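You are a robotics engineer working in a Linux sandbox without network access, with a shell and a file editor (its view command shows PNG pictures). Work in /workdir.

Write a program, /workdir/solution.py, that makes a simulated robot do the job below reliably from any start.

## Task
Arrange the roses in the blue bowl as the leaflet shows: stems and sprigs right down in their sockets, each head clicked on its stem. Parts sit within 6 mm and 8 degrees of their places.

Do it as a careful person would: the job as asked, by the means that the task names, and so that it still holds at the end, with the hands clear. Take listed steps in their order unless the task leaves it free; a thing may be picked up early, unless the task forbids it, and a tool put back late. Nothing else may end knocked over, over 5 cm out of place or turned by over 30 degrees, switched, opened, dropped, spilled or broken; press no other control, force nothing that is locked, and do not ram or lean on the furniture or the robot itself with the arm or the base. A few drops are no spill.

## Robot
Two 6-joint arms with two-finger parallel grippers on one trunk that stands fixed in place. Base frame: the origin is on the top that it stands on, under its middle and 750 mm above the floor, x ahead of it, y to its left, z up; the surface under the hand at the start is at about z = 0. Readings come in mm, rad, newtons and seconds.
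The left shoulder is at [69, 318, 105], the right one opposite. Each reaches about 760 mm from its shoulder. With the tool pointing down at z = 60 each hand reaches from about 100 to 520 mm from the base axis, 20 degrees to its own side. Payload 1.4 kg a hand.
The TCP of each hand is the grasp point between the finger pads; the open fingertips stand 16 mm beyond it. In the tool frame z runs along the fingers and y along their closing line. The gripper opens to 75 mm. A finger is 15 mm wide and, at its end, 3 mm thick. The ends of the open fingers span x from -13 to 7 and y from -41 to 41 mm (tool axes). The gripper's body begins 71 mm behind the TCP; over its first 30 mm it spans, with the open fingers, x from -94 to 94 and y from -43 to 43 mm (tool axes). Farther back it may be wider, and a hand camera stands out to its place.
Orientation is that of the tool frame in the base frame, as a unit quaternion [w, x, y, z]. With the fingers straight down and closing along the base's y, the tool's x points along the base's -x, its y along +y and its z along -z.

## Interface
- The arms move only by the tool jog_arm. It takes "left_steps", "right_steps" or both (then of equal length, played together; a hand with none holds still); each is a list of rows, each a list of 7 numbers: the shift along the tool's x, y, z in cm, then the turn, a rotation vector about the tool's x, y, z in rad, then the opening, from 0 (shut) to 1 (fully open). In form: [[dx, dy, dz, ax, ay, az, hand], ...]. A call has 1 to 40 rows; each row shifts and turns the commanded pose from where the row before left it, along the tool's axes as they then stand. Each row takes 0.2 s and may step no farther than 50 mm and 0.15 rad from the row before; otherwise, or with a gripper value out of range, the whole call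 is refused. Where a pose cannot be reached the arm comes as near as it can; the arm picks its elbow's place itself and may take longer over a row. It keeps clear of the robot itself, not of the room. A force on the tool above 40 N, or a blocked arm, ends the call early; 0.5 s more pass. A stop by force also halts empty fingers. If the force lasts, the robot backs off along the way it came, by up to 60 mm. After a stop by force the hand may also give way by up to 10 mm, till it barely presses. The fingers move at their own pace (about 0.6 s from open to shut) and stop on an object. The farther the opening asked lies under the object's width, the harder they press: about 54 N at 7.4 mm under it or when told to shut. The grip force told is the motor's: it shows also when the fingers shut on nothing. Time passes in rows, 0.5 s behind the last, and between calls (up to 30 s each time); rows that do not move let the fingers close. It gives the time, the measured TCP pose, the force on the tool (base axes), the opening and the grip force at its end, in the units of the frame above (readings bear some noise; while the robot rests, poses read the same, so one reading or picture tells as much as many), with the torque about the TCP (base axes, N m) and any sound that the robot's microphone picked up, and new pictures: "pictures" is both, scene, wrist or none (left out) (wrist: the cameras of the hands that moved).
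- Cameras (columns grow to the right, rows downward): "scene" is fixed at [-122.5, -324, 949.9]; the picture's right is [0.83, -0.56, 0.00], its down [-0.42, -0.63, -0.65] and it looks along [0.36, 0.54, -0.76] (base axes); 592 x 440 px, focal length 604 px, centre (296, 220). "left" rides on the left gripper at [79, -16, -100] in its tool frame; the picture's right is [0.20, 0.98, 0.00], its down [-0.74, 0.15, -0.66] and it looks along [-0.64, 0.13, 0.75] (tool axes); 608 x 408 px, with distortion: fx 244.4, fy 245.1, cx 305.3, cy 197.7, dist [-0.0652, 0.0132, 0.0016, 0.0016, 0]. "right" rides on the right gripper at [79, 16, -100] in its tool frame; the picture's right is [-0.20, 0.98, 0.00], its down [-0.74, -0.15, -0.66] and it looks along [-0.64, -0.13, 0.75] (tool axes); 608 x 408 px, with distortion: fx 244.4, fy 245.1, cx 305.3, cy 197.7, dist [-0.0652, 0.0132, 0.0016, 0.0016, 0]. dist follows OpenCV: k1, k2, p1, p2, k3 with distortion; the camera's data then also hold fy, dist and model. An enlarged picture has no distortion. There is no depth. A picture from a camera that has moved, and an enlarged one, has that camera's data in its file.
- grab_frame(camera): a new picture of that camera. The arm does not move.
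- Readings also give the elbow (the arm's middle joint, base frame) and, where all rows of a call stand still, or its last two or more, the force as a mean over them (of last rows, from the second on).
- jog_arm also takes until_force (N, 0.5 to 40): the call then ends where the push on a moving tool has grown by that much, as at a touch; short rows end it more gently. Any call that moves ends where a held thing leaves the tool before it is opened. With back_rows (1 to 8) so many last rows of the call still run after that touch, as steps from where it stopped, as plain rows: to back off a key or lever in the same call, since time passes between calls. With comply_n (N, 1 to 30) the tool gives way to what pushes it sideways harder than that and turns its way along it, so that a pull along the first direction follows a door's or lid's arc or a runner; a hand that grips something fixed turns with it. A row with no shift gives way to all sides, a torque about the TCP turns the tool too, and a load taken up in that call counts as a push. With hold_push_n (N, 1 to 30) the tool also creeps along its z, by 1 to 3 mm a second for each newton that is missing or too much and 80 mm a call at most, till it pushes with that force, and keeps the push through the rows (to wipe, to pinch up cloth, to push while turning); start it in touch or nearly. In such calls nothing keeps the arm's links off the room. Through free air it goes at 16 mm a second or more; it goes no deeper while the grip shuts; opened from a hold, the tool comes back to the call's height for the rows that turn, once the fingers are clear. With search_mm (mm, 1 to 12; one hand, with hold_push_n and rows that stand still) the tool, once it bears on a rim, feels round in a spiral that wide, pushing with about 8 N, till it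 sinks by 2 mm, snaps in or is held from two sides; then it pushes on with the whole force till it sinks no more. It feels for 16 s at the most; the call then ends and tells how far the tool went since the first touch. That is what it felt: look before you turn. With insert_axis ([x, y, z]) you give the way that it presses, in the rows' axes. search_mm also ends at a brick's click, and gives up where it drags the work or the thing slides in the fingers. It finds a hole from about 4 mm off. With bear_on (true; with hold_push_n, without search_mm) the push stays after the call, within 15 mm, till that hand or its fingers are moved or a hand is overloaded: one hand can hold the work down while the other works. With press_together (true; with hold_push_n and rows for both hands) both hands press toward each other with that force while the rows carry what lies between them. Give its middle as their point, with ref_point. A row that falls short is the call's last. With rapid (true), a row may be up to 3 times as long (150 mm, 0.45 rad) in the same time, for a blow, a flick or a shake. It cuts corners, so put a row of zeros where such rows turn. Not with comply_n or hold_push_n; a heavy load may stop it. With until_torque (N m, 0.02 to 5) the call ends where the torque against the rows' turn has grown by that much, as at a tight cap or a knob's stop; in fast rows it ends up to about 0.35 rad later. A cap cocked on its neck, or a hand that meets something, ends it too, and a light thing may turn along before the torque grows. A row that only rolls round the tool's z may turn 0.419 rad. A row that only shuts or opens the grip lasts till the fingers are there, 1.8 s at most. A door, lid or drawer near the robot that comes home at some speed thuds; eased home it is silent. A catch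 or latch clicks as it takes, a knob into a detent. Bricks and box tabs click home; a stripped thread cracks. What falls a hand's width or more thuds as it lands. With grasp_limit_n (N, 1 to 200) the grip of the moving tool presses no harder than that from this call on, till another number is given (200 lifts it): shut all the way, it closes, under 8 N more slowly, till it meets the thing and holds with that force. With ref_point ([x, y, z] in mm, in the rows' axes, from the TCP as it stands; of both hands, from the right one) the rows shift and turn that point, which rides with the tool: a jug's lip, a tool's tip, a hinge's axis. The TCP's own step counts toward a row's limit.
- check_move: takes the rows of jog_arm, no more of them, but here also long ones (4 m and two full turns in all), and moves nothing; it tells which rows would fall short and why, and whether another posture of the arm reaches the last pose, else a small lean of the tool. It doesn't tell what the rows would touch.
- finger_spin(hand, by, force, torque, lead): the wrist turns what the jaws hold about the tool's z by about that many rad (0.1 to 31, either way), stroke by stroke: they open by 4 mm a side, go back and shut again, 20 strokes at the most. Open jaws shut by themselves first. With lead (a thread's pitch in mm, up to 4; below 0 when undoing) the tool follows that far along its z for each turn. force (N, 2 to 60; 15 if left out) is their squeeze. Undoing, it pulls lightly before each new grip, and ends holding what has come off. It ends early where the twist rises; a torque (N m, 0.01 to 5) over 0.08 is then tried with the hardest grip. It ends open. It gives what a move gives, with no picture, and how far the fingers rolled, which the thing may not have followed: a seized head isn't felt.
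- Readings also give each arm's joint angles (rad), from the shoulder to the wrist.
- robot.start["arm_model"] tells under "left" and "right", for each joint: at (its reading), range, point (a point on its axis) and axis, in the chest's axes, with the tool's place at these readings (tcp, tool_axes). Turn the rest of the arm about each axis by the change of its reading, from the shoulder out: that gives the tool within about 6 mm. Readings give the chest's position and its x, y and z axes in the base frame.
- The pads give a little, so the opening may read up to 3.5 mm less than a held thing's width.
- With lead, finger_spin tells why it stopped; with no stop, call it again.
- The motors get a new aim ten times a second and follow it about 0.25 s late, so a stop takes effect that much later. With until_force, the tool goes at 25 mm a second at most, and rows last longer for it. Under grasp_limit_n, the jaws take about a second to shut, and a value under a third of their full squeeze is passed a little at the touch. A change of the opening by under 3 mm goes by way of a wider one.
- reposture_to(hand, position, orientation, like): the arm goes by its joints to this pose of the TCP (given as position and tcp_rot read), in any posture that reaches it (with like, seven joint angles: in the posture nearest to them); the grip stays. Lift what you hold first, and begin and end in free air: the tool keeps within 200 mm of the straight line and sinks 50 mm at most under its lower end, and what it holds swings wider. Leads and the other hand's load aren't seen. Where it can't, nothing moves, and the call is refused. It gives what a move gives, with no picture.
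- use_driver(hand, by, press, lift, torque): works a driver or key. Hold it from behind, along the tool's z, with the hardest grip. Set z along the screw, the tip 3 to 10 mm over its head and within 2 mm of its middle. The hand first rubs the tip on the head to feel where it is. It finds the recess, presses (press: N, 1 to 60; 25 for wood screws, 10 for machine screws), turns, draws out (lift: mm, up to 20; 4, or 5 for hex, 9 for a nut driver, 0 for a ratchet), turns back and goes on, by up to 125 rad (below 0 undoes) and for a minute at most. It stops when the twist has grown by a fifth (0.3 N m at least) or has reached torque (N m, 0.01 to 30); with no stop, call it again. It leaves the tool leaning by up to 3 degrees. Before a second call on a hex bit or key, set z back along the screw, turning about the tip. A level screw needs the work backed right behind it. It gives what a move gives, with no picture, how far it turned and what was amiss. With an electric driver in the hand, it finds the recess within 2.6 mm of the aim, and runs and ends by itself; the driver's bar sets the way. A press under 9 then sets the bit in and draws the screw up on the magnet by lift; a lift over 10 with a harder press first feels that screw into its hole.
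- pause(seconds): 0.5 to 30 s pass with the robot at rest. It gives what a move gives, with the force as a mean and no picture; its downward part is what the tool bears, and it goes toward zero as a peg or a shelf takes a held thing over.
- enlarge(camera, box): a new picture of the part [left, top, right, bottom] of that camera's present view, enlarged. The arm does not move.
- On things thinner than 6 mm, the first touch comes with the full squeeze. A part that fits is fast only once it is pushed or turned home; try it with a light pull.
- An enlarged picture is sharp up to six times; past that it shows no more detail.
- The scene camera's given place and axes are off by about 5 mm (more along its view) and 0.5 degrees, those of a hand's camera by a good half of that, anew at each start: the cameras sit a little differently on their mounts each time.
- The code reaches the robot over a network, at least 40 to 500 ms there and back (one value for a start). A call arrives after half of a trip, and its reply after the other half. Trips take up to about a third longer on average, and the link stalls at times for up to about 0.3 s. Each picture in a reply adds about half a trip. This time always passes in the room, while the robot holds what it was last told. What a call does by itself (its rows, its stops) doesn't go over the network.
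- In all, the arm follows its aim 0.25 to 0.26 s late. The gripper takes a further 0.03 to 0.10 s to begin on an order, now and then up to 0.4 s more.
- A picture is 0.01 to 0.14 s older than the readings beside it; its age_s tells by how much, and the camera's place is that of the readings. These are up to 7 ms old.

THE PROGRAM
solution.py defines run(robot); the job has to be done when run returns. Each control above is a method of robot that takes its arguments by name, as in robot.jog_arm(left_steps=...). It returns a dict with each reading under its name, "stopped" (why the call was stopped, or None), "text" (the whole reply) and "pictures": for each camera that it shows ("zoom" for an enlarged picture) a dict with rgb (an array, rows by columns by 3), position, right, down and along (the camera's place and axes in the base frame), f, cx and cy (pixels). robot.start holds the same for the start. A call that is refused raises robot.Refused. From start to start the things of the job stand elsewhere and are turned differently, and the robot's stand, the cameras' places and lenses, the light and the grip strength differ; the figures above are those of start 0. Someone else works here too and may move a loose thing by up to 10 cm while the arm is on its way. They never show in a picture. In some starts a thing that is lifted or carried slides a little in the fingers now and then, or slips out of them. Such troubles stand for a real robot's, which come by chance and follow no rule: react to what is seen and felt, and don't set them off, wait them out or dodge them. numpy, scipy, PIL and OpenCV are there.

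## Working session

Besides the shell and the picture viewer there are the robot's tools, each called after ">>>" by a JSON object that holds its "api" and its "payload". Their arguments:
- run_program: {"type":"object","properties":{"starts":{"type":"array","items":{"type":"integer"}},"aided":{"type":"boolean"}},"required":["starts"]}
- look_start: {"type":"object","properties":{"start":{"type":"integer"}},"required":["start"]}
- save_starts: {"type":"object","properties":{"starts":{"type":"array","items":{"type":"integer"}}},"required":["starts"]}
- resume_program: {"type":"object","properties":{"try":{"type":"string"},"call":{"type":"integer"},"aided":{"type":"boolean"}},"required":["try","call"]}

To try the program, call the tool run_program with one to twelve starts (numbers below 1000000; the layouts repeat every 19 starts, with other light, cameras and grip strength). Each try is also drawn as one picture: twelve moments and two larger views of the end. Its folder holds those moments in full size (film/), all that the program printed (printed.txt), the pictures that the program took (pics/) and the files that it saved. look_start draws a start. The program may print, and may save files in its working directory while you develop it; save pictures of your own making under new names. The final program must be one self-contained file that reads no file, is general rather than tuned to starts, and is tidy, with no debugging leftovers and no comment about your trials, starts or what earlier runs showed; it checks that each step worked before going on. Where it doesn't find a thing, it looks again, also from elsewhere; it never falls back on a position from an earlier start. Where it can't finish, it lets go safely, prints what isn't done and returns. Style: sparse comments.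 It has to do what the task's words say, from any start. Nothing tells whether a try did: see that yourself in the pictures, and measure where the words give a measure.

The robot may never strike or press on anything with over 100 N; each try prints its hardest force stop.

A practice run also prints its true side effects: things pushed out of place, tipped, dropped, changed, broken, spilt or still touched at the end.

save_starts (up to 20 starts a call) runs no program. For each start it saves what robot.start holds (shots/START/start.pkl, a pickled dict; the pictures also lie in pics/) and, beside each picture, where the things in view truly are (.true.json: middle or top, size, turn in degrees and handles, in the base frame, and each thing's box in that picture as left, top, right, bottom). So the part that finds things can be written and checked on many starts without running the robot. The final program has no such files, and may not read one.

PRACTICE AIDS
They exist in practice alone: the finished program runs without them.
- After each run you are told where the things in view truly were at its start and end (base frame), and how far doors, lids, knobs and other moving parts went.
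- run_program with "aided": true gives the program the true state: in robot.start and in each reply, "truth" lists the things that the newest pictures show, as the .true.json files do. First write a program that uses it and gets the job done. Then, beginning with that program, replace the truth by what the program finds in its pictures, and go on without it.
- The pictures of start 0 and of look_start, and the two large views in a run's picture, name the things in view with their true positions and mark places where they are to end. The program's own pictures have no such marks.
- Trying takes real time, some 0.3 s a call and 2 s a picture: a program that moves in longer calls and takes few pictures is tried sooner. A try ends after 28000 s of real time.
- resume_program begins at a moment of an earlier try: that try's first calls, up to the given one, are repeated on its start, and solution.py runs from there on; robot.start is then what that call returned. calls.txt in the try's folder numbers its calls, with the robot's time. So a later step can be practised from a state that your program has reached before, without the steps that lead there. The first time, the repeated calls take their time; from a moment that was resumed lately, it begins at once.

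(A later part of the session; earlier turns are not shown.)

```bash
cd /workdir && cat src/e_find.py
```

```text
# ---------------------------------------------------------------- finding parts

PETALS = np.array([(12, 6), (17, 13), (26, 24), (33, 21), (38, 16), (43, 9)], float)
HEAD_COLOURS = {RED: 'crimson', WHITE: 'pale'}
BLOOM_START = 88.5  # where a sprig grows 12 mm wide
RESTING = {STEM: 0., SPRIG: .13, RED: .53, WHITE: .53}  # the rise of a lying part's axis


def best_line(score, line, pivot, spread, tilt):
    """The line near this one with the highest score(points at the pivot, axes), by a random search that narrows."""
    random = np.random.default_rng(0)
    middles, axes = line.at(pivot)[None], line.axis[None]
    for width in .65 ** np.arange(7):
        parents = random.integers(len(middles), size=300)
        middles = np.r_[middles, middles[parents] + random.normal(0, width, (300, 3)) * spread]
        axes = np.r_[axes, unit(axes[parents] + random.normal(0, width, (300, 3)) * tilt)]
        scores = score(middles, axes)
        keep = np.argsort(-scores)[:20]
        middles, axes = middles[keep], axes[keep]
    return scores.max(), Line(middles[0] - pivot * axes[0], axes[0])


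def match_head(views, part, spread, tilt):
    """The line near the part's on which a head's outline and neck best match the views, with a score up to 1."""
    s, r = PETALS.T - [[part.kind.grip], [0]]
    sights = [unit(part.spot - view.eye) for view in views]
    rings = [heading(np.arange(20) * np.pi / 10)[:, :2] @ normals(sight) for sight in sights]
    seen = [view.sees(part.spot + 23 * ring) for view, ring in zip(views, rings)]

    def score(middles, axes):
        total = np.zeros(len(axes))
        for view, sight, ring, shown in zip(views, sights, rings, seen):
            if shown.sum() > 4:
                out, image = ring[shown], getattr(view, HEAD_COLOURS[part.kind])
                a = (axes @ out.T)[..., None]
                k = np.argmax(s * a + r * np.sqrt(1 - a * a), -1)[..., None]
                rim = middles[:, None] + s[k] * axes[:, None] + r[k] * unit(out - a * axes[:, None])
                total += sum(-np.sign(d) * view.sample(image, view.pixel(rim + d * out)).sum(1) for d in (-4.5, -1.5, 1.5, 4.5)) / 2
                bare = np.clip((axes @ sight + .6) * 5, 0, 1) * shown.mean()
                total += 4 * bare * (view.sample(view.green, view.pixel(middles - (part.kind.grip - 6) * axes)) - .25)
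        return total / max(np.sum(seen), 12) - .3 * abs(axes[:, 2] - RESTING[part.kind]) * (tilt > 0)

    return best_line(score, part.line, part.kind.grip, spread, tilt)


class Survey:
    """Views that vote on what is at a point. Pixels that a known thing explains do not count."""

    def __init__(self, views, solids, known, table):
        self.views, self.solids, self.table = views, solids, table
        low, high = (20, table.centre[1] - 340, 2), (table.centre[0] + 220, table.centre[1] + 270, 140)
        self.ranges = [view.open_range(np.concatenate([view.screens, solids])) for view in views]
        self.grid = np.stack(np.meshgrid(*(np.arange(a, b, 3, np.float32) for a, b in zip(low, high)), indexing='ij'), -1)
        self.plane = self.grid[:, :, 0] * [1, 1, 0]
        self.explain(known)

    def explain(self, capsules):
        for view, reach in zip(self.views, self.ranges):
            reach[np.isfinite(view.open_range(widened(capsules, 4)))] = 0

    def poll(self, points, colour):
        flat = np.float32(points).reshape(-1, 3)
        votes, count = np.zeros((2, len(flat)), np.float32)
        for view, reach in zip(self.views, self.ranges):
            c = (flat - np.float32(view.eye)) @ np.float32(view.pose[:3, :3])
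            u, v = np.rint(c[:, :2] * (view.f / np.maximum(c[:, 2:], 1)) + np.float32(view.centre)).astype(np.int32).T
            k = np.flatnonzero((u >= 0) & (v >= 0) & (u < view.size[0]) & (v < view.size[1]))
            k = k[np.einsum('ij,ij->i', c[k], c[k]) < reach[v[k], u[k]] ** 2]
            votes[k] += getattr(view, colour)[v[k], u[k]]
            count[k] += 1
        return (votes / np.maximum(count + .3, 3)).reshape(points.shape[:-1])

    def blobs(self, votes, size, least):
        """The places on the plane where votes stand out in a patch, the strongest first."""
        blobs = cv2.GaussianBlur(votes, (0, 0), size) - .7 * cv2.GaussianBlur(votes, (0, 0), 2.5 * size)
        peaks = (blobs == maximum_filter(blobs, 4 * size - 1)) & (blobs > least)
        peaks &= self.plane[..., 0] < self.table.centre[0] + BOARD[1, 0] + 2
        return self.plane[peaks][np.argsort(-blobs[peaks])]

    def holders(self):
        """Capsules round the wooden tubes and rings on the board."""
        votes = self.poll(self.plane + 14 * UP, 'wood')
        spots = self.blobs(votes * (cv2.GaussianBlur(votes, (0, 0), 5) < .42), 2, .33)
        spots = spots[self.table.on_board(spots, 5)]
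        tall = self.poll(spots[:, None] + np.outer([15, 29], UP), 'wood').min(1) > .66
        return np.c_[spots, spots + np.outer(np.where(tall, 25, 8), UP), np.full(len(spots), 10)]

    def heads(self, kind, most):
        found = []
        for spot in self.blobs(self.poll(self.plane + 32 * UP, HEAD_COLOURS[kind]) ** 2, 4, .1)[:most + 2] + 32 * UP:
            part = Part(kind, Line(spot - kind.grip * UP, UP))
            standing, line = match_head(self.views, part, vec(5, 5, 3), 0)
            lying, other = match_head(self.views, Part(kind, line), 4, 1.5)
            LOG('head', kind.name, spot, standing, line.foot, lying, other.axis)  #dev
            line = line.slid(max(-line.foot[2], 0))
            found.append((lying, other) if lying > standing + .05 and other.axis[2] < .75 else (standing, line))
        parts = [Part(kind, line) for score, line in sorted(found, key=lambda f: -f[0]) if score > (.36 if kind is RED else .28)]
        return [part for part in parts if capsule_gaps(part.spot, self.solids).min() > 6][:most]

    def rods(self, wanted, spare):
        """Stems and sprigs, so many of each. Upright ones are sought first, then those that lie flat, then those that lean."""
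        points, found, most = self.grid.reshape(-1, 3), [], sum(wanted.values()) and sum(wanted.values()) + spare
        votes, steps = self.poll(points, 'stalk'), np.arange(-32, 33, 4.)
        alive = np.flatnonzero(votes > .3)
        for directions, top, least in ((UP[None], 140, .37), (heading(np.arange(36) * 5 * DEG), 24, .55), (sphere(700)[:350], 140, .55)):
            untried = points[:, 2] < top
            for _ in range(most + 4):
                seeds = points[alive[votes[alive] * untried[alive] > least]]
                if len(found) == most or not len(seeds):
                    break
                seeds = seeds[::len(seeds) * len(directions) // 140000 + 1]
                index = (seeds[:, None, None] + directions[:, None] * steps[:, None] - points[0]) / 3
                runs = map_coordinates((votes * untried).reshape(self.grid.shape[:3]), np.moveaxis(index, -1, 0), order=0).mean(2)
                i, j = np.unravel_index(runs.argmax(), runs.shape)
                if runs[i, j] < least:
                    break
                line = Line(seeds[i], directions[j])
                lacking = wanted - Counter(part.kind for part in found)
                score, part = self.rod_along(line, wanted if len(directions) == 1 or not lacking else lacking)
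                LOG('rod', runs[i, j], score, part.kind.name, part.line.foot, part.line.axis)  #dev
                twin = any(other.line.gap(part.line.at(vec(35, 85))).max() < 14 and norm(other.spot - part.spot) < 90 for other in found)
                gap = capsule_gaps(part.line.at(50), self.solids).min()
                borne = gap > 0 if len(directions) == 1 else part.bottom < 35 or gap < 60
                if score > least + .05 and borne and not twin:
                    found.append(part)
                    self.explain(part.capsules())
                    votes[alive] = self.poll(points[alive], 'stalk')
                untried[alive] &= capsule_gaps(points[alive], capsule(*line.at(vec(-70, 70)), 9)[None])[:, 0] > 0
        return found

    def follow(self, line, spread, tilt, steps=np.arange(-35, 36, 5.), weights=1):
        """The line near this one with the most votes at the steps along it."""
        def votes(middles, axes):
            return (self.poll(middles[:, None] + axes[:, None] * (steps - steps.mean())[:, None], 'stalk') * weights).mean(1)

        return best_line(votes, line, steps.mean(), spread, tilt)[1]

    def rod_along(self, line, kinds):
        """The stem or sprig that best matches the votes along a line, with a score up to 1."""
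        flat, feet = line.axis[2] == 0, product(np.arange(-130, 131, 2.), (1, -1))
        if line.axis[2] == 1:
            line, feet = self.follow(Line(np.r_[line.foot[:2], BOARD_Z], UP), vec(2, 2, 0), 0, np.arange(30, 101, 5.)), [(0, 1)]
        else:
            line = self.follow(line, 2, vec(.08, .08, .03 if flat else .08))
        t = np.arange(-280, 281, 2.)
        ring = line.at(t)[:, None] + 10 * heading(np.arange(8) * np.pi / 4)[:, :2] @ normals(line.axis)
        core, skin, bloom = self.poll(line.at(t), 'stalk'), self.poll(ring, 'stalk').mean(1), self.poll(ring, 'bloom').mean(1)
        tries = []
        for foot, way in feet:
            def mean(values, a, b):
                return values[abs((t - foot) * way - (a + b) / 2) <= (b - a) / 2].mean()

            score = mean(core, 24, 84) - mean(skin, 30, 70) + .25 * (mean(core, 2, 20) - mean(core, -20, -4) - mean(core, 126, 142))
            score += min(0, line.at(vec(foot, foot + 120 * way))[:, 2].min() + 3) / 30
            bushy = mean(bloom, 96, 116) - mean(bloom, 30, 70)
            found = Line(line.at(foot), way * line.axis)
            tries += [(score + .3 * mean(core, 102, 120) - .3 * bushy, Part(STEM, found)), (score + .1 + .5 * bushy, Part(SPRIG, found))]
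        score, part = max(tries, key=lambda t: t[0] - .3 * (not kinds[t[1].kind]))
        return score, self.laid(part) if flat else part

    def laid(self, part):
        """The rod as it rests on the board or the table."""
        kind, (foot, axis), steps = part.kind, part.line, np.arange(-14, 88, 4.)
        floor = BOARD_Z * self.table.on_board(part.line.at(50))
        line = Line(np.r_[foot[:2], floor + kind.radius], unit(unit(axis * [1, 1, 0]) + RESTING[kind] * UP))
        return Part(kind, self.follow(line, vec(3, 3, 0), vec(.04, .04, 0), steps, np.sign(steps)))


# ---------------------------------------------------------------- measuring parts

def sight_foot(view, part, reach):
    """Marks for the lower end of a held part."""
    line, radius = part.line, part.kind.radius
    if part.kind in HEADS:
        marks = trace_rod(view, line, radius, (1, 7), reach, swing=.2)
        marks = [(s, side, offset, .3) for s, side, offset, _ in marks]
    else:
        marks = trace_rod(view, line, radius, (5, 60), reach)
    return marks and marks + end_mark(view, line, aligned(line, marks), 0, -1, reach + 2, radius)


def sight_stem(view, line):
    """Marks for the upper end of a stem in its socket."""
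    marks = trace_rod(view, line, STEM.radius, (78, 111), 7, swing=.1)
    return marks and marks + end_mark(view, line, aligned(line, marks), STEM.length, 1, 4, 0, width=.5)


def rod_shows(view, line):
    """How green it is, up to 1, where a rod would stand out of its socket; None if the view does not tell."""
    points = line.at(np.linspace(36, 84, 13))
    strip = points[:, None] + np.outer(np.arange(-2.5, 2.6), unit(np.cross(line.axis, view.eye - line.foot)))
    clear = view.sees(points) & view.plain(strip).all(1)
    if clear.sum() < 5 or abs(unit(view.eye - points[6]) @ line.axis) > .85:
        return None
    return view.sample(np.clip(2 * view.green, view.stalk, 1), view.pixel(strip[clear])).mean(0).max()


def sight_loose(view, part):
    """A loose part's line, corrected by a close view, or None if it is not there."""
    line, kind = part.line, part.kind
    if kind in HEADS:
        score, line = match_head([view], part, vec(5, 5, 0), 0)
        LOG('sight', score, line.foot - part.line.foot)  #dev
        return line if score > .2 and norm(line.foot - part.line.foot) < 14 else None
    reach, swing = (10, .08) if part.upright else (16, .25)
    marks = trace_rod(view, line, kind.radius, (30, 108 if kind is STEM else 80), reach, swing=swing)
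    if not marks:
        return None
    line = aligned(line, marks)
    LOG('sight', line.at(kind.grip) - part.spot)  #dev
    if part.upright:
        return Line(line.at(kind.grip) - kind.grip * part.line.axis, part.line.axis)
    ends = [(0, -1, .5), (STEM.length, 1, .5) if kind is STEM else (BLOOM_START, -1, 6)]
    slides = [t - s for s, way, width in ends for t in [rod_end(view, line, s, way, 14, width=width)] if t is not None]
    LOG('slides', slides)  #dev
    return line.slid(np.mean(slides) if slides and np.ptp(slides) < 9 else 0)


def peg_first(view, line):
    """Whether the line of a stem starts at its thin peg instead of its foot; None if the view does not tell."""
    side, evidence = unit(np.cross(line.axis, view.eye - line.foot)), 0
    for s, way in ((0, -1), (STEM.length, 1)):
        end = rod_end(view, line, s, way, 12, width=.5)
        if end is not None and view.sees(line.at(end - way * vec(0, 6, 19))).all():
            points = line.at(end - way * vec(3, 4.5, 6, 13, 16, 19))[:, None] + np.outer(np.arange(-4.5, 4.6, .25), side)
            tip, shaft = view.sample(view.green, view.pixel(points)).reshape(2, -1).mean(1)
            evidence += way * np.clip(tip / (shaft + .01) - .78, -.25, .25)
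            LOG('peg', s, end, tip, shaft, evidence)  #dev
    return bool(evidence > 0) if abs(evidence) > .08 else None
```

```bash
cd /workdir && sed -n 1,370p src/f_job.py
```

```text
# ---------------------------------------------------------------- the job

Plan = namedtuple('Plan', 'score arm part pose width opening way')
STEPS = ((STEM, (0, 1, 2)), (STEM, (3, 4, 5)), (SPRIG, (6, 7, 8)), (RED, (0, 1, 2)), (WHITE, (3, 4, 5)))
SLOTS = [(kind, index) for kind, indices in STEPS for index in indices]
# where a survey looks, from the bowl (x, y toward the arm's side, z), and from where (turn, elevation)
SURVEY = (((0, 0, 85), 0, 50), ((0, 0, 85), 35, 40), ((0, 0, 85), -35, 40), ((140, 70, 30), 0, 75), ((140, -70, 30), 0, 65), ((-130, 0, 30), 0, 65))
INSPECTION = (((0, 0, 130), 25, 30), ((0, 0, 130), -25, 45))
UPRIGHT_TILTS = (12, 20, 28, 36, 44, 52, 60)
LYING_TILTS = (-105, -90, -75, -60, -44, 28, 36, 44, 52, 60, 70, 80, 90, 105)
FINGERTIPS = np.array([[-13, 0, 16], [7, 0, 16]])
RISE, HOVER, UNSEEN_Z = 60, 22, 165


def withdrawal(kind, seat, poses):
    """The shift that takes the opened fingers off a seated part: along it or, if they lie across it, straight back."""
    back = -poses[..., :3, 2]
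    return np.where((back @ seat.axis)[..., None] > .42, kind.retreat * seat.axis, 42 * back)


class Job:
    def __init__(self, robot):
        self.robot = robot
        self.arms = left, right = Arm(robot, 'left'), Arm(robot, 'right')
        left.mate, right.mate = right, left
        self.scene = picture_pose(robot.start['pictures']['scene'])
        self.loose, self.placed, self.holders, self.misses, self.gains = [], {}, np.zeros((0, 7)), [], {}
        self.bowl = self.table = None
        self.attempts, self.flops = Counter(), []
        self.random = np.random.default_rng(0)

    # -------- what stands where

    @property
    def middle(self):
        return apply(self.bowl, BOWL_MIDDLE)

    @property
    def carrier(self):
        return next((arm for arm in self.arms if arm.held), None)

    def seat(self, slot):
        """The line from where a part's foot enters its seat."""
        kind, index = slot
        return self.placed[STEM, index].line.slid(STEM.length) if kind in HEADS else SOCKETS[index].line.moved(self.bowl)

    def seated(self, slot):
        return Part(slot[0], self.seat(slot).slid(-slot[0].depth))

    def bowl_body(self):
        ring = apply(self.bowl, heading(np.arange(13) * np.pi / 6) * 48 + 66 * UP)
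        return np.array([capsule(a, b, 15) for a, b in zip(ring, ring[1:])] + [capsule(self.middle - 60 * UP, self.middle - 58 * UP, 54)])

    def part_capsules(self, without=()):
        return [p.capsules() for p in self.loose + list(self.placed.values()) if p not in without]

    def parts_in(self, slot):
        return [part for (_, index), part in self.placed.items() if index == slot[1]]

    def obstacles(self, without=(), brush=0):
        loose = np.concatenate([self.holders, *self.part_capsules([*without, *self.placed.values()])])
        return [self.bowl_body(), moved_capsules(self.bowl, TUBES), widened(loose, -brush), *self.part_capsules([*without, *self.loose])]

    def room(self, arm, without=(), mate=True, touch=0, brush=0):
        """The room of an arm, with the other arm where it is or, without mate, parked."""
        capsules = self.obstacles(without, brush)
        if mate and arm.mate.held:
            capsules.append(arm.mate.carried.capsules())
        room = Room(capsules, self.table, touch)
        room.add_arm(arm.mate, None if mate else self.parked(arm.mate))
        return room

    # -------- moving

    def travel(self, arm, goal, insist=True):
        """Goes to the goal by a free way; if need be, the other arm is sent off first."""
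        for slack in (0, 3, 7) if insist else (0, 0):
            way = self.room(arm).route(arm, goal, self.random, slack)
            if way is not None and arm.follow(way):
                return True
            if not insist and way is None:
                break
            if insist and not arm.mate.held:
                self.park(arm.mate)
        if insist:
            raise Trouble('no free way for the %s arm' % arm.name)
        return False

    def parked(self, arm):
        away = np.sign(arm.pivots[0, 1])
        return np.r_[away * (1.2 if away * self.middle[1] > 0 else .2), PARKED]

    def park(self, arm):
        return norm(arm.q - self.parked(arm)) < .15 or self.travel(arm, self.parked(arm), False)

    def make_way(self, arm, joints):
        """Sends the other arm off if it stands near these joint angles."""
        centres, radii = beads(np.concatenate([arm.body(q, 75) for q in joints]))
        if (capsule_gaps(centres, arm.mate.body()).min(1) - radii).min() < 36:
            self.park(arm.mate)

    # -------- looking

    def look(self, arm, point=None, radius=None, without=(), tag=''):
        """An enlarged picture round a point, or a whole one, from an arm's camera or else the scene camera."""
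        name, pose = (arm.name, arm.camera) if arm else ('scene', self.scene)
        lens = self.robot.start['pictures'][name]
        size = vec(*lens['rgb'].shape[1::-1])
        at, half = size / 2, size / 2
        if point is not None:
            c = apply(inverse(pose), point)
            K = np.array([[lens['f'], 0, lens['cx']], [0, lens.get('fy', lens['f']), lens['cy']], [0, 0, 1]], float)
            half = size * np.clip(lens['f'] * radius / max(c[2], 1) / size[1], 1 / 12, 1 / 2)
            at = cv2.projectPoints(c[None], np.zeros(3), np.zeros(3), K, np.array(lens.get('dist', np.zeros(5)), float))[0].ravel()
            at = np.clip(at, half, size - half)
        picture = self.robot.enlarge(camera=name, box=np.r_[at - half, at + half].tolist())['pictures']['zoom']
        view = View(picture, pose, self.gains.get(arm, 1.))
        view.arm = arm
        held = [a.carried.capsules() for a in self.arms if a.held and a.held not in without]
        bodies = np.concatenate([MAST] + [a.body() for a in self.arms])
        view.bodies = np.concatenate([bodies[capsule_gaps(view.eye, bodies) > 8], *held])
        self.screen([view], without)
        SAVE(self, view, tag)  #dev
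        return view

    def screen(self, views, without=()):
        parts = np.concatenate([MAST[:0], *self.part_capsules(without)])
        tubes = [] if self.bowl is None else [moved_capsules(self.bowl, TUBES[-3:])]
        for view in views:
            view.screens, view.clutter = np.r_[view.bodies, parts], np.concatenate([widened(parts[parts[:, 6] < 20], 1), *tubes])

    def fix(self, view, rough=0):
        """Registers a view on the bowl and calibrates its camera by that."""
        before = view.pose
        if rough:
            swing_to_bowl(view, self.bowl, rough)
        covariance = register(view, self.bowl, *(((4, 3, 2, 1.5, 1), (20, 8)) if rough else ((3, 2, 1),)))
        moved = norm(apply(view.pose @ inverse(before), self.middle) - self.middle)
        LOG('fix', view.arm and view.arm.name, rough, covariance is not None, moved) if covariance is None or moved > 3 else 0  #dev
        if covariance is None or (view.arm and len(view.arm.fixes) > 4 and moved > 14):
            view.pose = before
            return False
        if view.arm:
            view.arm.learn(view.pose, self.middle, covariance)
        if view.arm not in self.gains:
            self.gains[view.arm] = white_balance(view, self.bowl)
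        return True

    def face(self, arm, target, turn, elevation, distance=290):
        """Brings the arm's camera to look at the target, turned by that much from the arm's own side."""
        own = rot(UP * turn * DEG) @ unit((arm.pivots[0] - target) * [1, 1, 0])
        wanted = target + distance * (own * np.cos(elevation * DEG) + UP * np.sin(elevation * DEG))
        _, q = viewpoint(arm, target, self.room(arm), lambda eyes: -norm(eyes - wanted, axis=1) / 120, AHEAD)
        return q is not None and self.travel(arm, q, False)

    def spot_bowl(self, arm):
        """Searches one camera's picture for the bowl. The first find sets the frame that all is measured in."""
        for spot in blue_spots(self.look(arm)):
            view = self.look(arm, spot, 100, tag='bowl')
            start, bowl = view.pose, place_bowl(view, spot)
            view.screens = view.screens[view.screens[:, 6] > 25]
            if register(view, bowl, (4, 3, 2, 1.5, 1), (5, 2)) is None:
                continue
            fitted, pixel = view.pose, view.pixel(apply(bowl, BOWL_MIDDLE))
            if arm not in self.gains:
                self.gains[arm] = white_balance(view, bowl)
            view.pose = start
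            middle, turn = view.on_level(pixel, BOWL_MIDDLE[2]), rotvec((start @ inverse(fitted) @ bowl)[:3, :3])[2]
            LOG('bowl', middle, turn / DEG)  #dev
            if self.bowl is None:
                self.bowl = frame(rot(UP * turn), middle - BOWL_MIDDLE)
                self.table = Table(middle, middle[:2] + [[-400, -230], [200, 210]], UNSEEN_Z)
                if arm is None:
                    self.scene = self.bowl @ inverse(bowl) @ fitted
            turn = (turn - rotvec(self.bowl[:3, :3])[2] + 60 * DEG) % (120 * DEG) - 60 * DEG
            if norm(middle - self.middle) + 70 * abs(turn) > (4 if arm else 1.3):
                move = screw(middle - self.middle, turn * UP, self.middle)
                self.bowl, self.placed = move @ self.bowl, {slot: part.moved(move) for slot, part in self.placed.items()}
                LOG('bowl moved', move[:3, 3], turn / DEG)  #dev
            return True
        return False

    def find_bowl(self):
        if self.bowl is not None:
            for arm in self.arms:
                self.park(arm)
        if self.spot_bowl(None):
            return
        for arm in self.arms:
            if self.bowl is None:
                arm.follow([np.r_[-.3 * np.sign(arm.pivots[0, 1]), FOLDED]])
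            if (self.bowl is None or self.face(arm, self.middle, 0, 45, 350)) and self.spot_bowl(arm):
                return
        raise Trouble('the bowl is not to be seen')

    def survey(self, outlooks=SURVEY):
        """Looks over the table from many sides, calibrating the arms on the way, and takes stock of the parts."""
        self.find_bowl()
        self.loose, self.table, shots = [], self.table._replace(ceiling=UNSEEN_Z), []
        for arm in self.arms:
            arm.opening = 75
        for arm in self.arms:
            for offset, turn, elevation in outlooks:
                target = self.bowl[:3, 3] + offset * vec(1, np.sign(arm.pivots[0, 1]), 1)
                if self.face(arm, target, turn + self.random.uniform(-15, 15), elevation):
                    if arm.shows(arm.pose, self.middle):
                        radius, rough = ((110, 45), (80, 18), (80, 9))[min(len(arm.fixes), 2)]
                        self.fix(self.look(arm, self.middle, radius, tag='cal'), rough)
                    shots.append((self.look(arm, tag='wide'), arm.q))
            self.park(arm)
        if min(len(arm.fixes) for arm in self.arms) < 2:
            raise Trouble('a hand camera does not find the bowl')
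        for view, q in shots:
            view.pose = view.arm.true_pose(q) @ view.arm.true_mount()
        views = [view for view, _ in shots]
        views += [self.look(None, self.bowl[:3, 3] + spot, r, tag='wide') for spot, r in ((vec(70, 0, 30), 200), (-110 * EX, 280))]
        self.audit(views)
        if len(self.placed) < len(SLOTS):
            self.take_stock(views)

    def stands(self, slot, views):
        """Whether the views show a part in the slot; None if they do not tell."""
        part = self.placed.get(slot) or self.seated(slot)
        self.screen(views, self.parts_in(slot))
        if part.kind in HEADS:
            views = [view for view in views if view.sees(part.spot + 15 * sphere(12)).mean() > .4]
            score = match_head(views, part, 2.5, 0)[0] if views else None
            LOG('stands', slot[0].name, slot[1], len(views), score) if slot in self.placed or score and score > .1 else 0  #dev
            return score and bool(score > .27)
        scores = [score for view in views for score in [rod_shows(view, part.line)] if score is not None]
        LOG('stands', slot[0].name, slot[1], np.array(scores)) if scores and (slot in self.placed) != (np.median(scores) > .66) else 0  #dev
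        return bool(np.percentile(scores, 75 if slot in self.placed else 50) > .66) if len(scores) > (slot not in self.placed) else None

    def audit(self, views):
        """Corrects the list of the filled slots. A stem that bears its head needs no look."""
        for slot in reversed(SLOTS):
            kind, index = slot
            if (STEM, index) in self.placed if kind in HEADS else len(self.parts_in(slot)) < 2:
                filled = self.stands(slot, views)
                if filled and slot not in self.placed:
                    self.placed[slot] = self.seated(slot)
                elif filled is False:
                    self.placed.pop(slot, None)
        self.screen(views)

    def take_stock(self, views):
        known = np.concatenate([moved_capsules(self.bowl, TUBES), *self.part_capsules()])
        survey = Survey(views, np.concatenate([self.bowl_body(), MAST] + [arm.body()[-3:] for arm in self.arms]), known, self.table)
        missing, spare = Counter(slot[0] for slot in SLOTS if slot not in self.placed), min(len(self.misses), 2)
        self.holders = survey.holders()
        self.loose = survey.rods(Counter({kind: missing[kind] for kind in (STEM, SPRIG)}), spare)
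        self.loose += [part for kind in HEADS if missing[kind] for part in survey.heads(kind, missing[kind] + spare)]
        centre = self.table.centre
        spots = np.array([p.line.at(s)[:2] for p in self.loose for s in (0, p.kind.length)] + [centre[:2] + 150, centre[:2] - 160])
        self.table = Table(centre, np.array([spots.min(0) - 120, np.minimum(spots.max(0) + [40, 60], [centre[0] + 225, np.inf])]), 0)
        STOCK(self)  #dev

    # -------- planning

    def places(self, arm, slot, held):
        """Tool poses that hold the part right down on its seat, and how good they are."""
        kind, seat = slot[0], self.seat(slot)
        poses = holding(held, seat.slid(-kind.depth))
        hold = -held.foot @ held.axis
        if hold < kind.depth + 10:
            return poses, np.zeros(len(poses))
        room, opening = self.room(arm, self.parts_in(slot), mate=False), kind.girth(hold) + 10
        score = room.rate(arm, poses, [0 * UP, 20 * seat.axis, withdrawal(kind, seat, poses)], opening)
        good = score > 0
        if good.any():
            near = frame(p=seat.axis * (kind.depth + 8)) @ poses[good]
            score[good] = np.minimum(score[good], room.rate(arm, near, [0 * UP, (HOVER - 8) * seat.axis], opening))
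            sight = self.openness((near @ arm.true_mount())[:, :3, 3], slot) * arm.shows(near, seat.at(-4))
            score[good] *= .35 + .65 * sight
        return poses, score

    def openness(self, eyes, slot, extra=np.zeros((0, 7))):
        kind, index = slot
        points = self.seat(slot).at(vec(-22, -12, -2, 9, 13) if kind in HEADS else vec(3, 10, 20, 32, 45))
        parts = [p.capsules() for key, p in self.placed.items() if key[1] != index]
        tubes = moved_capsules(self.bowl, np.delete(TUBES, index, 0))
        greens = np.concatenate([tubes[-3:], *parts, *[p.capsules() for p in self.loose]])
        return openness(eyes, points, widened(np.concatenate([tubes, extra, *parts]), 6), widened(greens[greens[:, 6] < 20], 5))

    def grasps(self, part):
        """Grasps of a part, with scores up to 1. If room is short, the hand rises less, and then may brush its neighbours."""
        plans = []
        for rise, brush, share in ((RISE, 0, 1), (RISE if part.upright and part.kind not in HEADS else 34, 0, .5), (RISE, 6, .05)):
            if max((plan.score for plan in plans), default=0) < .1 * share:
                plans += [plan._replace(score=plan.score * share) for arm in self.arms for plan in self.arm_grasps(arm, part, rise, brush)]
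        trust = .2 ** sum(norm(miss - part.spot) < 20 for miss in self.misses)
        return [plan._replace(score=plan.score * trust) for plan in plans]

    def arm_grasps(self, arm, part, rise, brush):
        """The best grasp for each place along the part and tilt of the fingers."""
        kind, way = part.kind, rise * (part.line.axis if part.upright else UP)
        holds = [(kind.grip, tilt) for tilt in (UPRIGHT_TILTS if part.upright else LYING_TILTS)]
        if not part.upright and kind not in HEADS:
            holds += product((76, 66, 57, 49, 42, 30, 20, 12), (-110, -100, -90, -75, 75, 90, 100, 110))
        room = self.room(arm, [part], False, 0 if part.upright else 10, brush)
        others = widened(np.concatenate(self.obstacles([part])), 2)
        greens = widened(others[others[:, 6] < 6], 4)
        flops = np.array([plan.pose for plan in self.flops if plan.arm is arm]).reshape(-1, 4, 4)
        for s, tilt in holds:
            poses, width = hand_poses(part.line, s, tilt * DEG), kind.girth(s)
            opening = min(width + (24 if part.upright or width > 10 else 14) * (.7 if brush else 1), 75)
            if not part.upright:
                poses = poses[(abs(poses[:, 2, 1]) < (.6 if kind in HEADS else .14)) & (poses[:, 2, 2] < (-.87 if width < 10 else -.6))]
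                poses[:, 2, 3] += np.maximum(part.bottom - apply(poses, FINGERTIPS)[..., 2].min(1), 0)
            if len(poses):
                scores = np.minimum(room.rate(arm, poses, np.outer([0, .5, 1], way), opening) / 10, 1)
                unlike = norm((poses[:, None] - flops) * [1, 1, 1, .02], axis=(2, 3))
                scores *= np.prod(1 - .95 * np.exp(-(unlike / .6) ** 2), axis=1)
                good = scores > 0
                if good.any():
                    eyes = (poses[good] @ arm.true_mount())[:, :3, 3] + way
                    scores[good] *= .05 + .95 * openness(eyes, part.line.at(vec(.3, .5, .7, .9) * kind.length), others, greens) ** 2
                awkward = abs(tilt - (44 if kind in HEADS else 34)) if s == kind.grip else 70 + abs(abs(tilt) - 90) + (76 - s) / 4
                liking = np.exp(-awkward / 45 - norm(arm.pivots[0] - self.middle) / 800)
                if scores.max() > 0:
                    yield Plan(scores.max() * liking, arm, part, poses[scores.argmax()], width, opening, way)

    def promise(self, arm, slot):
        """Less than 1 where the arm has tried before, or where the other arm stands too near to watch."""
        distance = norm((self.seat(slot).foot - arm.mate.pivots[0])[:2])
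        return np.clip((distance - 170) / 80, .15, 1) * .5 ** self.attempts[arm, slot]

    def prospects(self, parts, slots):
        """For each part and slot, the best grasp; one that does not suit the slot scores next to nothing."""
        best, fits = {}, {}
        for part in parts:
            for plan in self.grasps(part):
                held = part.line.moved(inverse(plan.pose))
                for slot in slots:
                    key = plan.arm, slot, *np.rint(held.foot)
                    if key not in fits:
                        fits[key] = max(self.places(plan.arm, slot, held)[1].max() / 20 * self.promise(plan.arm, slot), 1e-7)
                    if (part, slot) not in best or plan.score * fits[key] > best[part, slot].score:
                        best[part, slot] = plan._replace(score=plan.score * fits[key])
        return best

    def choose(self, kind, slots):
        """The next grasp and its slot, chosen so that the other slots can still be filled when the bowl is fuller."""
        parts, placed = [part for part in self.loose if part.kind is kind], self.placed
        now = self.prospects(parts, slots)
        if not now:
            raise Trouble('no %s is %s' % (kind.name, 'within reach' if parts else 'to be seen'))
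        self.placed = {**placed, **{slot: self.seated(slot) for slot in slots}}
        later = {pair: plan.score for pair, plan in self.prospects(parts * (len(slots) > 1), slots).items()}
        self.placed = placed

        def worth(pair):
            others, rest = [p for p in parts if p is not pair[0]], [s for s in slots if s != pair[1]]
            orders = permutations(others, min(len(others), len(rest)))
            outlook = max(np.prod([later.get(p, 0) + .002 for p in zip(order, rest)]) for order in orders)
            return now[pair].score * outlook * .85 ** slots.index(pair[1])

        pair = max(now, key=worth)
        return now[pair], pair[1]

    # -------- picking

    def fetch(self, kind, slots):
        """Takes a part of this kind, and gives the slot that it is meant for."""
        for _ in range(3):
            plan, slot = self.choose(kind, slots)
            LOG('plan', kind.name, plan.part.line.foot, plan.score, plan.arm.name, angle(plan.pose[:3, 2], -plan.part.line.axis) / DEG, slot[1])  #dev
            self.flops.append(plan)
```

```bash
cd /workdir && sed -n 370,740p src/f_job.py
```

```text
            self.flops.append(plan)
            self.make_way(plan.arm, plan.arm.joints_for(np.array([plan.pose, screw(plan.way) @ plan.pose])))
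            if self.grasp(plan):
                self.flops.pop()
                self.loose.remove(plan.part)
                plan.arm.back_out()
                return slot
        raise Trouble('the ends of the %s cannot be told apart' % kind.name)

    def reversed(self, view, stem, listed):
        """Whether a lying stem has its peg where its foot was taken to be. The scene camera helps out."""
        answer = peg_first(view, stem.line)
        if answer is None:
            view = self.look(None, stem.line.at(STEM.length / 2), 70, [listed], tag='pre')
            line = sight_loose(view, stem)
            answer = line and peg_first(view, line)
        if answer is None:
            raise Trouble('the ends of the stem cannot be told apart')
        return answer

    def grasp(self, plan):
        """Takes the part after a close look. Gives False if that shows a stem to lie the other way round."""
        arm, part, kind = plan.arm, plan.part, plan.part.kind
        arm.opening = plan.opening
        self.travel(arm, arm.joints_for(screw(plan.way) @ plan.pose))
        if part.upright and not arm.shows(arm.pose, part.line.at(kind.length * .45)):
            arm.shift(-plan.way / 2)
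        view = self.look(arm, part.line.at(kind.length * .55), 45 if kind in HEADS else 65 if part.upright else 85, [part], tag='pre')
        line = sight_loose(view, part)
        if line is None:
            self.misses.append(part.spot)
            raise Trouble('the %s is not where it was' % kind.name)
        if kind is STEM and not part.upright and self.reversed(view, Part(kind, line), part):
            part.line = Line(line.at(kind.length), -line.axis)
            return False
        pose = screw(line.foot - part.line.foot, turn_onto(part.line.axis, line.axis), part.line.foot) @ plan.pose
        part.line = line
        arm.approach(pose, not part.upright and kind not in HEADS)
        arm.grip(0)
        LOG('grip', arm.width)  #dev
        if not plan.width * .95 - 2.8 < arm.width < plan.width + 5:
            self.misses.append(part.spot)
            raise Trouble('the fingers missed the %s' % kind.name)
        arm.held = Part(kind, line.moved(inverse(arm.pose)), .06 if line.axis[2] > .99 else .15)
        arm.way_out = arm.joints_for(screw(plan.way) @ arm.pose)
        return True

    def free_places(self, kind, room):
        """Ways in which a part could rest, clear of all else, on the board or on the table in front of it."""
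        parts, centre = [], self.table.centre
        strip = np.array([(80, centre[1] - 260), (centre[0] + BOARD[0, 0] - 10, centre[1] + 100)])
        for (low, high), level in [(centre[:2] + BOARD + [[25], [-25]], BOARD_Z), (strip, 0)] * 1500:
            rise = 1 if kind in HEADS and self.random.random() < .5 else RESTING[kind]
            axis = heading(self.random.uniform(0, 2 * np.pi)) * np.sqrt(1 - rise ** 2) + rise * UP
            part = Part(kind, Line(np.r_[self.random.uniform(low, high), 0] - axis * kind.length / 2, axis))
            part = part.moved(screw((level - part.bottom) * UP))
            centres, radii = beads(part.capsules())
            inside = np.all((centres[:, :2] > low + radii[:, None]) & (centres[:, :2] < high - radii[:, None]))
            if inside and (capsule_gaps(centres, room.capsules).min(1) - radii).min() > 12:
                parts.append(part)
        return parts[:200]

    def put_down(self, arm, slots=()):
        """Lays the held part on a free spot, from where it can be taken to one of the slots."""
        kind, room, opening = arm.held.kind, self.room(arm, mate=False, touch=6), min(arm.width + 16, 75)
        hold, options = -arm.held.line.foot @ arm.held.line.axis, []
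        for height, part in product((0, 14, 28, 50), self.free_places(kind, room)):
            poses = holding(arm.held.line, part.raised(hold, height))
            scores = room.rate(arm, poses, np.outer([0, RISE], UP), opening)
            if scores.max() > 0:
                use = max((plan.score for plan in self.prospects([part], slots).values()), default=0) if slots else 1
                options.append((use * .5 ** (height / 20), part, poses[scores.argmax()]))
                LOG('  option', height, use)  #dev
                if options[-1][0] > .6 / len(options) ** 1.5 or len(options) > 40:
                    break
        if not options:
            raise Trouble('there is no place to lay the %s down' % kind.name)
        _, part, pose = max(options, key=lambda option: option[0])
        LOG('put down', part.line, _, len(options))  #dev
        self.make_way(arm, arm.joints_for(pose[None]))
        self.travel(arm, arm.joints_for(screw(RISE * UP) @ pose))
        arm.approach(pose, True)
        arm.grip(opening)
        arm.held = None
        self.loose.append(part)
        arm.back_out()

    # -------- placing

    def watch(self, arm, slot, pose, sides):
        """Joint angles from which the other hand's camera sees the seat from a new side, and how good that is."""
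        kind, seat = slot[0], self.seat(slot)
        room = Room(self.obstacles(), self.table)
        for shift in (0 * UP, (kind.depth + HOVER) * seat.axis, withdrawal(kind, seat, pose)):
            room.add_arm(arm, arm.joints_for(screw(shift) @ pose), arm.width + 10)
        hand = widened(arm.body(arm.joints_for(screw(seat.axis * (kind.depth + 8)) @ pose)), -4)

        def quality(eyes):
            sight = unit(eyes - seat.foot)
            apart = norm(np.cross(unit(np.cross(seat.axis, sight))[:, None], np.array(sides)), axis=2).min(1)
            level = 1 - np.clip(abs(sight @ seat.axis - (0 if kind in HEADS else .25)) - .2, 0, 1) * 2
            over_rim = 1 if kind in HEADS else np.clip(unit(eyes - self.middle)[:, 2] / .18, .2, 1)
            return 4 * self.openness(eyes, slot, hand) * np.minimum(apart / .85, 1) * np.maximum(level, 0) * over_rim

        best = viewpoint(arm.mate, seat.foot, room, quality, INNER)
        return best if best[0] > 2.3 else max(best, viewpoint(arm.mate, seat.foot, room, quality, OUTER), key=lambda option: option[0])

    def stage(self, arm, slot):
        """Brings the held part over its seat, with the other hand watching."""
        kind, seat = slot[0], self.seat(slot)
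        poses, scores = self.places(arm, slot, arm.held.line)
        scores = scores * self.random.uniform(.8, 1, len(scores))
        best, least = (-np.inf, None, poses[scores.argmax()]), scores.max() * .4
        while scores.max() > least and best[0] < 3.2:
            k = scores.argmax()
            own = unit(np.cross(seat.axis, (poses[k] @ arm.true_mount())[:3, 3] - seat.foot))
            best = max(best, (*self.watch(arm, slot, poses[k], [own]), poses[k]), key=lambda option: option[0])
            scores[(k + np.arange(-1, 2)) % len(scores)] = 0
        worth, watcher, pose = best
        LOG('stage', slot[1], arm.name, least / .4, worth)  #dev
        if worth > .8 and self.room(arm.mate).clearance(arm.mate, watcher[None], 75)[0] > 15:
            self.travel(arm.mate, watcher, False)
        self.travel(arm, arm.joints_for(screw(seat.axis * (kind.depth + HOVER)) @ pose))
        arm.way_out = arm.aim
        if worth > .8 and norm(arm.mate.q - watcher) > .08:
            self.travel(arm.mate, watcher, False)

    def sight(self, looker, arm, slot):
        """Marks for the held part and, if it is a head, for its stem, from one camera; and that view's own error."""
        stem, seat, part = self.placed.get((STEM, slot[1])), self.seat(slot), arm.carried
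        shown = not looker or looker.shows(looker.pose, seat.at(-4))
        reach = 5 + 80 * part.doubt
        if shown and stem:
            view = self.look(looker, seat.at(5), 48, [arm.held, stem], tag='aim')
            top = sight_stem(view, stem.line)
            if top:
                return sight_foot(view, part, reach), top, .15 if looker else .35
        elif shown:
            view = self.look(looker, (seat.at(45) + self.middle) / 2, 68, [arm.held], tag='aim')
            screens, view.screens = view.screens, np.concatenate([view.screens, widened(part.capsules(), 2)])
            if self.fix(view) or self.fix(view, 10):
                view.screens = screens
                return sight_foot(view, arm.carried, reach), [], .15 if looker else .35
        if looker is arm and not stem:
            return sight_foot(self.look(arm, part.line.at(35), 60, [arm.held], tag='aim'), part, reach), [], .8
        return [], [], 0

    def measure(self, arm, slot, tolerance):
        """Finds the held part over its seat, from as many sides as it takes. Gives its error in the vaguest direction."""
        kind, seat, held = slot[0], self.seat(slot), arm.held
        hold = -held.line.foot @ held.line.axis
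        between = (hold, arm.pose[:3, 1], -held.line.at(hold)[1], 2.5 if kind in HEADS else 1.5)

        def fit(marks):
            return bend_line(arm.carried.line, [between] + marks, hold, 3, held.doubt, 3)

        marks, tops, known = [], [], np.eye(3) / 9 + 1e3 * np.outer(seat.axis, seat.axis)
        sides = [unit(np.cross(seat.axis, arm.mate.camera[:3, 3] - seat.foot))]
        for turn, looker in enumerate((arm, arm.mate, None, arm.mate, arm.mate)):
            if turn > 2:
                worth, q = self.watch(arm, slot, screw(-seat.axis * (kind.depth + 8)) @ arm.pose, sides)
                if worth < .8 or norm(q - looker.q) < .08 or not self.travel(looker, q, False):
                    break
                sides.append(unit(np.cross(seat.axis, looker.camera[:3, 3] - seat.foot)))
            found, top, blur = self.sight(looker, arm, slot)
            found, top = ([(*mark[:3], np.hypot(mark[3], blur)) for mark in group] for group in (found, top))
            LOG('  sight', turn, [(round(m[0]), round(float(m[2]), 2)) for m in found], [(round(m[0]), round(float(m[2]), 2)) for m in top], 'chi %.0f' % (fit(marks + found)[1] - fit(marks)[1]), blur)  #dev
            if found and fit(marks + found)[1] < fit(marks)[1] + (150 if kind in HEADS else 40):
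                (a, side, _, _), b = found[0], found[1][0]
                marks, tops = marks + found, tops + top
                known += np.outer(side, side) / ((.15 * np.hypot(a, b) / (b - a)) ** 2 + blur ** 2)
                values, directions = np.linalg.eigh(known)
                vague, sides = directions[:, 0] / np.sqrt(values[0]), [directions[:, 1]]
                if norm(vague) < tolerance:
                    break
        if not marks:
            raise Trouble('the %s does not show over its seat' % kind.name)
        if tops:
            stem = self.placed[STEM, slot[1]]
            stem.line = bend_line(stem.line, tops, 10, 3, .04, 2)[0]
        held.line = fit(marks)[0].moved(inverse(arm.pose))
        held.doubt = .02 if norm(vague) < 1 else held.doubt
        return vague

    def hover(self, arm, seat):
        """Sets the held part's foot just over a seat."""
        line = arm.carried.line
        arm.settle(screw(seat.at(7) - line.foot, turn_onto(line.axis, seat.axis), line.foot) @ arm.pose)
        arm.way_out = arm.joints_for(screw(seat.axis * (HOVER - 7)) @ arm.pose)

    def align(self, arm, slot, tolerance):
        """Measures and corrects till the held part lies over its seat. Gives the error that may be left."""
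        for attempt in range(5):
            vague = self.measure(arm, slot, tolerance if attempt else 1.2)
            line, seat = arm.carried.line, self.seat(slot)
            miss, slant, height = seat.gap(line.foot), angle(line.axis, seat.axis), (line.foot - seat.foot) @ seat.axis
            LOG('align', across(line.foot - seat.foot, seat.axis), 'slant %.1f height %.1f' % (slant / DEG, height), arm.held.spot, arm.held.line.axis, norm(vague))  #dev
            if attempt and miss < 3.5 and slant < 4 * DEG and height < 12:
                return vague
            self.hover(arm, seat)
        raise Trouble('the %s does not come to lie over its seat' % slot[0].name)

    def push(self, arm, seat, depth, force=0., shake=0.):
        """Sends the held part's foot to that depth, pressing along the seat with that force. Gives the depth reached."""
        pose = screw(0, turn_onto(arm.carried.line.axis, seat.axis)) @ arm.pose
        pose = screw(seat.at(-depth) - arm.held.line.moved(pose).foot) @ pose
        goal = arm.bearing(arm.straight(pose, 50)[-1], seat.at(-depth), -force * seat.axis)
        arm.play(arm.between(arm.aim, goal, .06) + (arm.wiggle(goal, shake) if shake else []))
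        reached = (seat.foot - arm.carried.line.foot) @ seat.axis
        LOG('push', depth, force, shake, 'reached %.1f' % reached, across(arm.carried.line.foot - seat.foot, seat.axis), arm.force, arm.width, arm.heard)  #dev
        return reached

    def insert(self, arm, seat):
        """Pushes the held part home. Tells whether it went home, and whether it went in at all."""
        kind, line = arm.held.kind, arm.carried.line
        if seat.gap(line.foot) > 1 or angle(line.axis, seat.axis) > 2 * DEG or (line.foot - seat.foot) @ seat.axis < 3:
            self.hover(arm, seat)
        entry = 8 if kind in HEADS else 12
        reached = self.push(arm, seat, entry)
        if reached < entry - 3.5 and seat.gap(arm.carried.line.foot) < 3:
            reached = self.push(arm, seat, entry, shake=.7)
        if reached < entry - 4.5 or seat.gap(arm.carried.line.foot) > 3:
            return False, False
        if kind not in HEADS:
            reached = self.push(arm, seat, 20)
            if seat.gap(arm.carried.line.foot) < 4:
                reached = self.push(arm, seat, kind.depth)
        for force, shake in ((3, 0), (5, .5), (8, .7)):
            if reached < kind.depth + 5 and seat.gap(arm.carried.line.foot) < 4:
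                reached = self.push(arm, seat, min(reached + 1, kind.depth), force, shake)
                if 'snap' in arm.heard if kind in HEADS else reached > kind.depth - 3:
                    return True, True
        return False, reached < kind.depth + 5

    def release(self, arm, slot):
        arm.play(arm.straight(arm.pose, 5))
        arm.grip(arm.width + 11)
        arm.held = None
        self.placed[slot] = self.seated(slot)
        pose = arm.true_pose(arm.aim)
        arm.way_out = arm.joints_for(screw(withdrawal(slot[0], self.seat(slot), pose)) @ pose)
        arm.back_out()

    def check(self, arm, slot):
        """Looks whether the part has stayed in its seat, and how it leans there."""
        part = self.placed[slot]
        where = part.line.at(part.kind.length * .6), 66, self.parts_in(slot)
        views = [self.look(looker, *where, tag='done') for looker in (arm, arm.mate)]
        if not (self.stands(slot, views) or self.stands(slot, views + [self.look(None, *where, tag='done')])):
            raise Trouble('the %s does not show in its seat' % part.kind.name)
        if part.kind not in HEADS:
            marks = [sight_stem(v, part.line) if part.kind is STEM else trace_rod(v, part.line, part.kind.radius, (40, 80), 5, swing=.1) for v in views]
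            line = bend_line(part.line, sum(marks, []), 10, 1.5, .04, 1)[0]
            LOG('lean', [len(m) for m in marks], line.at(122) - part.line.at(122))  #dev
            part.line = line
        LOG('seated', slot[0].name, slot[1])  #dev

    def place(self, arm, slot, setbacks):
        """Tries the measured spot, then spots round it or, if the part goes in but sticks, other slants."""
        self.stage(arm, slot)
        arm.held.doubt = max(arm.held.doubt, .06 + .04 * (setbacks % 4))
        for tolerance in (.55, .35):
            vague = self.align(arm, slot, tolerance)
            if norm(vague) > (1.3 if setbacks < 2 else 4):
                raise Trouble('the %s shows from too few sides' % slot[0].name)
            seat, arm.heard = self.seat(slot), ''
            step, aside = unit(vague) * np.clip(norm(vague) * 2.5, 1.5, 2.4), np.cross(seat.axis, unit(vague))
            offsets = [0 * step, step, -step, 1.5 * aside, -1.5 * aside, 2 * step, -2 * step]
            slants = [k * arm.pose[:3, 1] * (5 if slot[0] in HEADS else 2) * DEG for k in (0, 1, -1)]
            while offsets and slants:
                home, entered = self.insert(arm, Line(seat.foot + offsets[0], rot(slants[0]) @ seat.axis))
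                if home:
                    self.release(arm, slot)
                    return self.check(arm, slot)
                if seat.gap(arm.carried.line.foot) > norm(offsets[0]) + 4:
                    break
                (slants if entered else offsets).pop(0)
            self.hover(arm, seat)
        raise Trouble('the %s does not go home' % slot[0].name)

    # -------- the whole

    def open_slots(self, kind, indices):
        """The slots of a step that can be filled next, the farthest first."""
        slots = [(kind, i) for i in indices if (kind, i) not in self.placed and (kind not in HEADS or (STEM, i) in self.placed)]
        return sorted(slots, key=lambda slot: -min(norm(self.seat(slot).foot - a.pivots[0]) for a in self.arms))

    def advance(self, kind, slots, setbacks):
        """Brings one more part to its place, or lays the held one down for a better grasp."""
        if self.carrier and (self.carrier.held.kind is not kind or setbacks % 4 == 3):
            self.put_down(self.carrier, slots * (self.carrier.held.kind is kind))
        wanted = None if self.carrier else self.fetch(kind, slots)
        arm = self.carrier
        scores = [self.places(arm, slot, arm.held.line)[1].max() * self.promise(arm, slot) * (9 if slot == wanted else 1) for slot in slots]
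        slot = slots[np.argmax(scores)] if max(scores) > 0 else wanted
        self.attempts[arm, slot] += 1
        if max(scores) > 0:
            self.place(arm, slot, setbacks)
        else:
            self.put_down(arm, slots)

    def recover(self):
        """Frees the hands and finds out how things stand."""
        for arm in self.arms:
            arm.play([arm.aim])
            if arm.held and arm.width < arm.held.kind.radius:
                arm.held = None
            if not arm.held and arm.opening == 0:
                arm.grip(arm.width + 20)
            arm.back_out()
        if self.carrier:
            self.find_bowl()
        else:
            self.survey()

    def work(self):
        """Does the steps in their order. A step is given up after too many setbacks in a row."""
        self.find_bowl()
        for arm in self.arms:
            arm.follow([arm.aim - vec(0, .4, 0, 0, 0, 0)])
        setbacks, sure, inspected, step = dict.fromkeys(STEPS, 0), False, False, STEPS[0]
        for _ in range(70):
            try:
                if not sure:
                    self.recover()
                sure = True
                steps = [s for s in STEPS if setbacks[s] < 8 and self.open_slots(*s)]
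                if steps:
                    step, inspected, done = steps[0], False, len(self.placed)
                    self.advance(step[0], self.open_slots(*step), setbacks[step])
                    setbacks[step] = 0 if len(self.placed) > done else setbacks[step] + 1
                elif inspected or self.carrier:
                    return
                else:
                    done = len(self.placed)
                    self.survey(INSPECTION)
                    inspected, sure = True, len(self.placed) >= done
            except (Trouble, self.robot.Refused) as trouble:
                print(trouble)
                LOG('TROUBLE', trouble)  #dev
                setbacks[step] += 1
                sure = False

    def leave(self):
        for arm in sorted(self.arms, key=lambda arm: bool(arm.held)):
            arm.back_out()
            if arm.held:
                self.put_down(arm)
            self.park(arm)


def run(robot):
    job = Job(robot)
    for stage in (job.work, job.leave):
        try:
            stage()
        except (Trouble, robot.Refused) as trouble:
            print(trouble)
        if job.bowl is None:
            break
    for kind, index in SLOTS:
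        if (kind, index) not in job.placed:
            print('Not done: a %s for a %s socket' % (kind.name, SOCKETS[index].colour))
```

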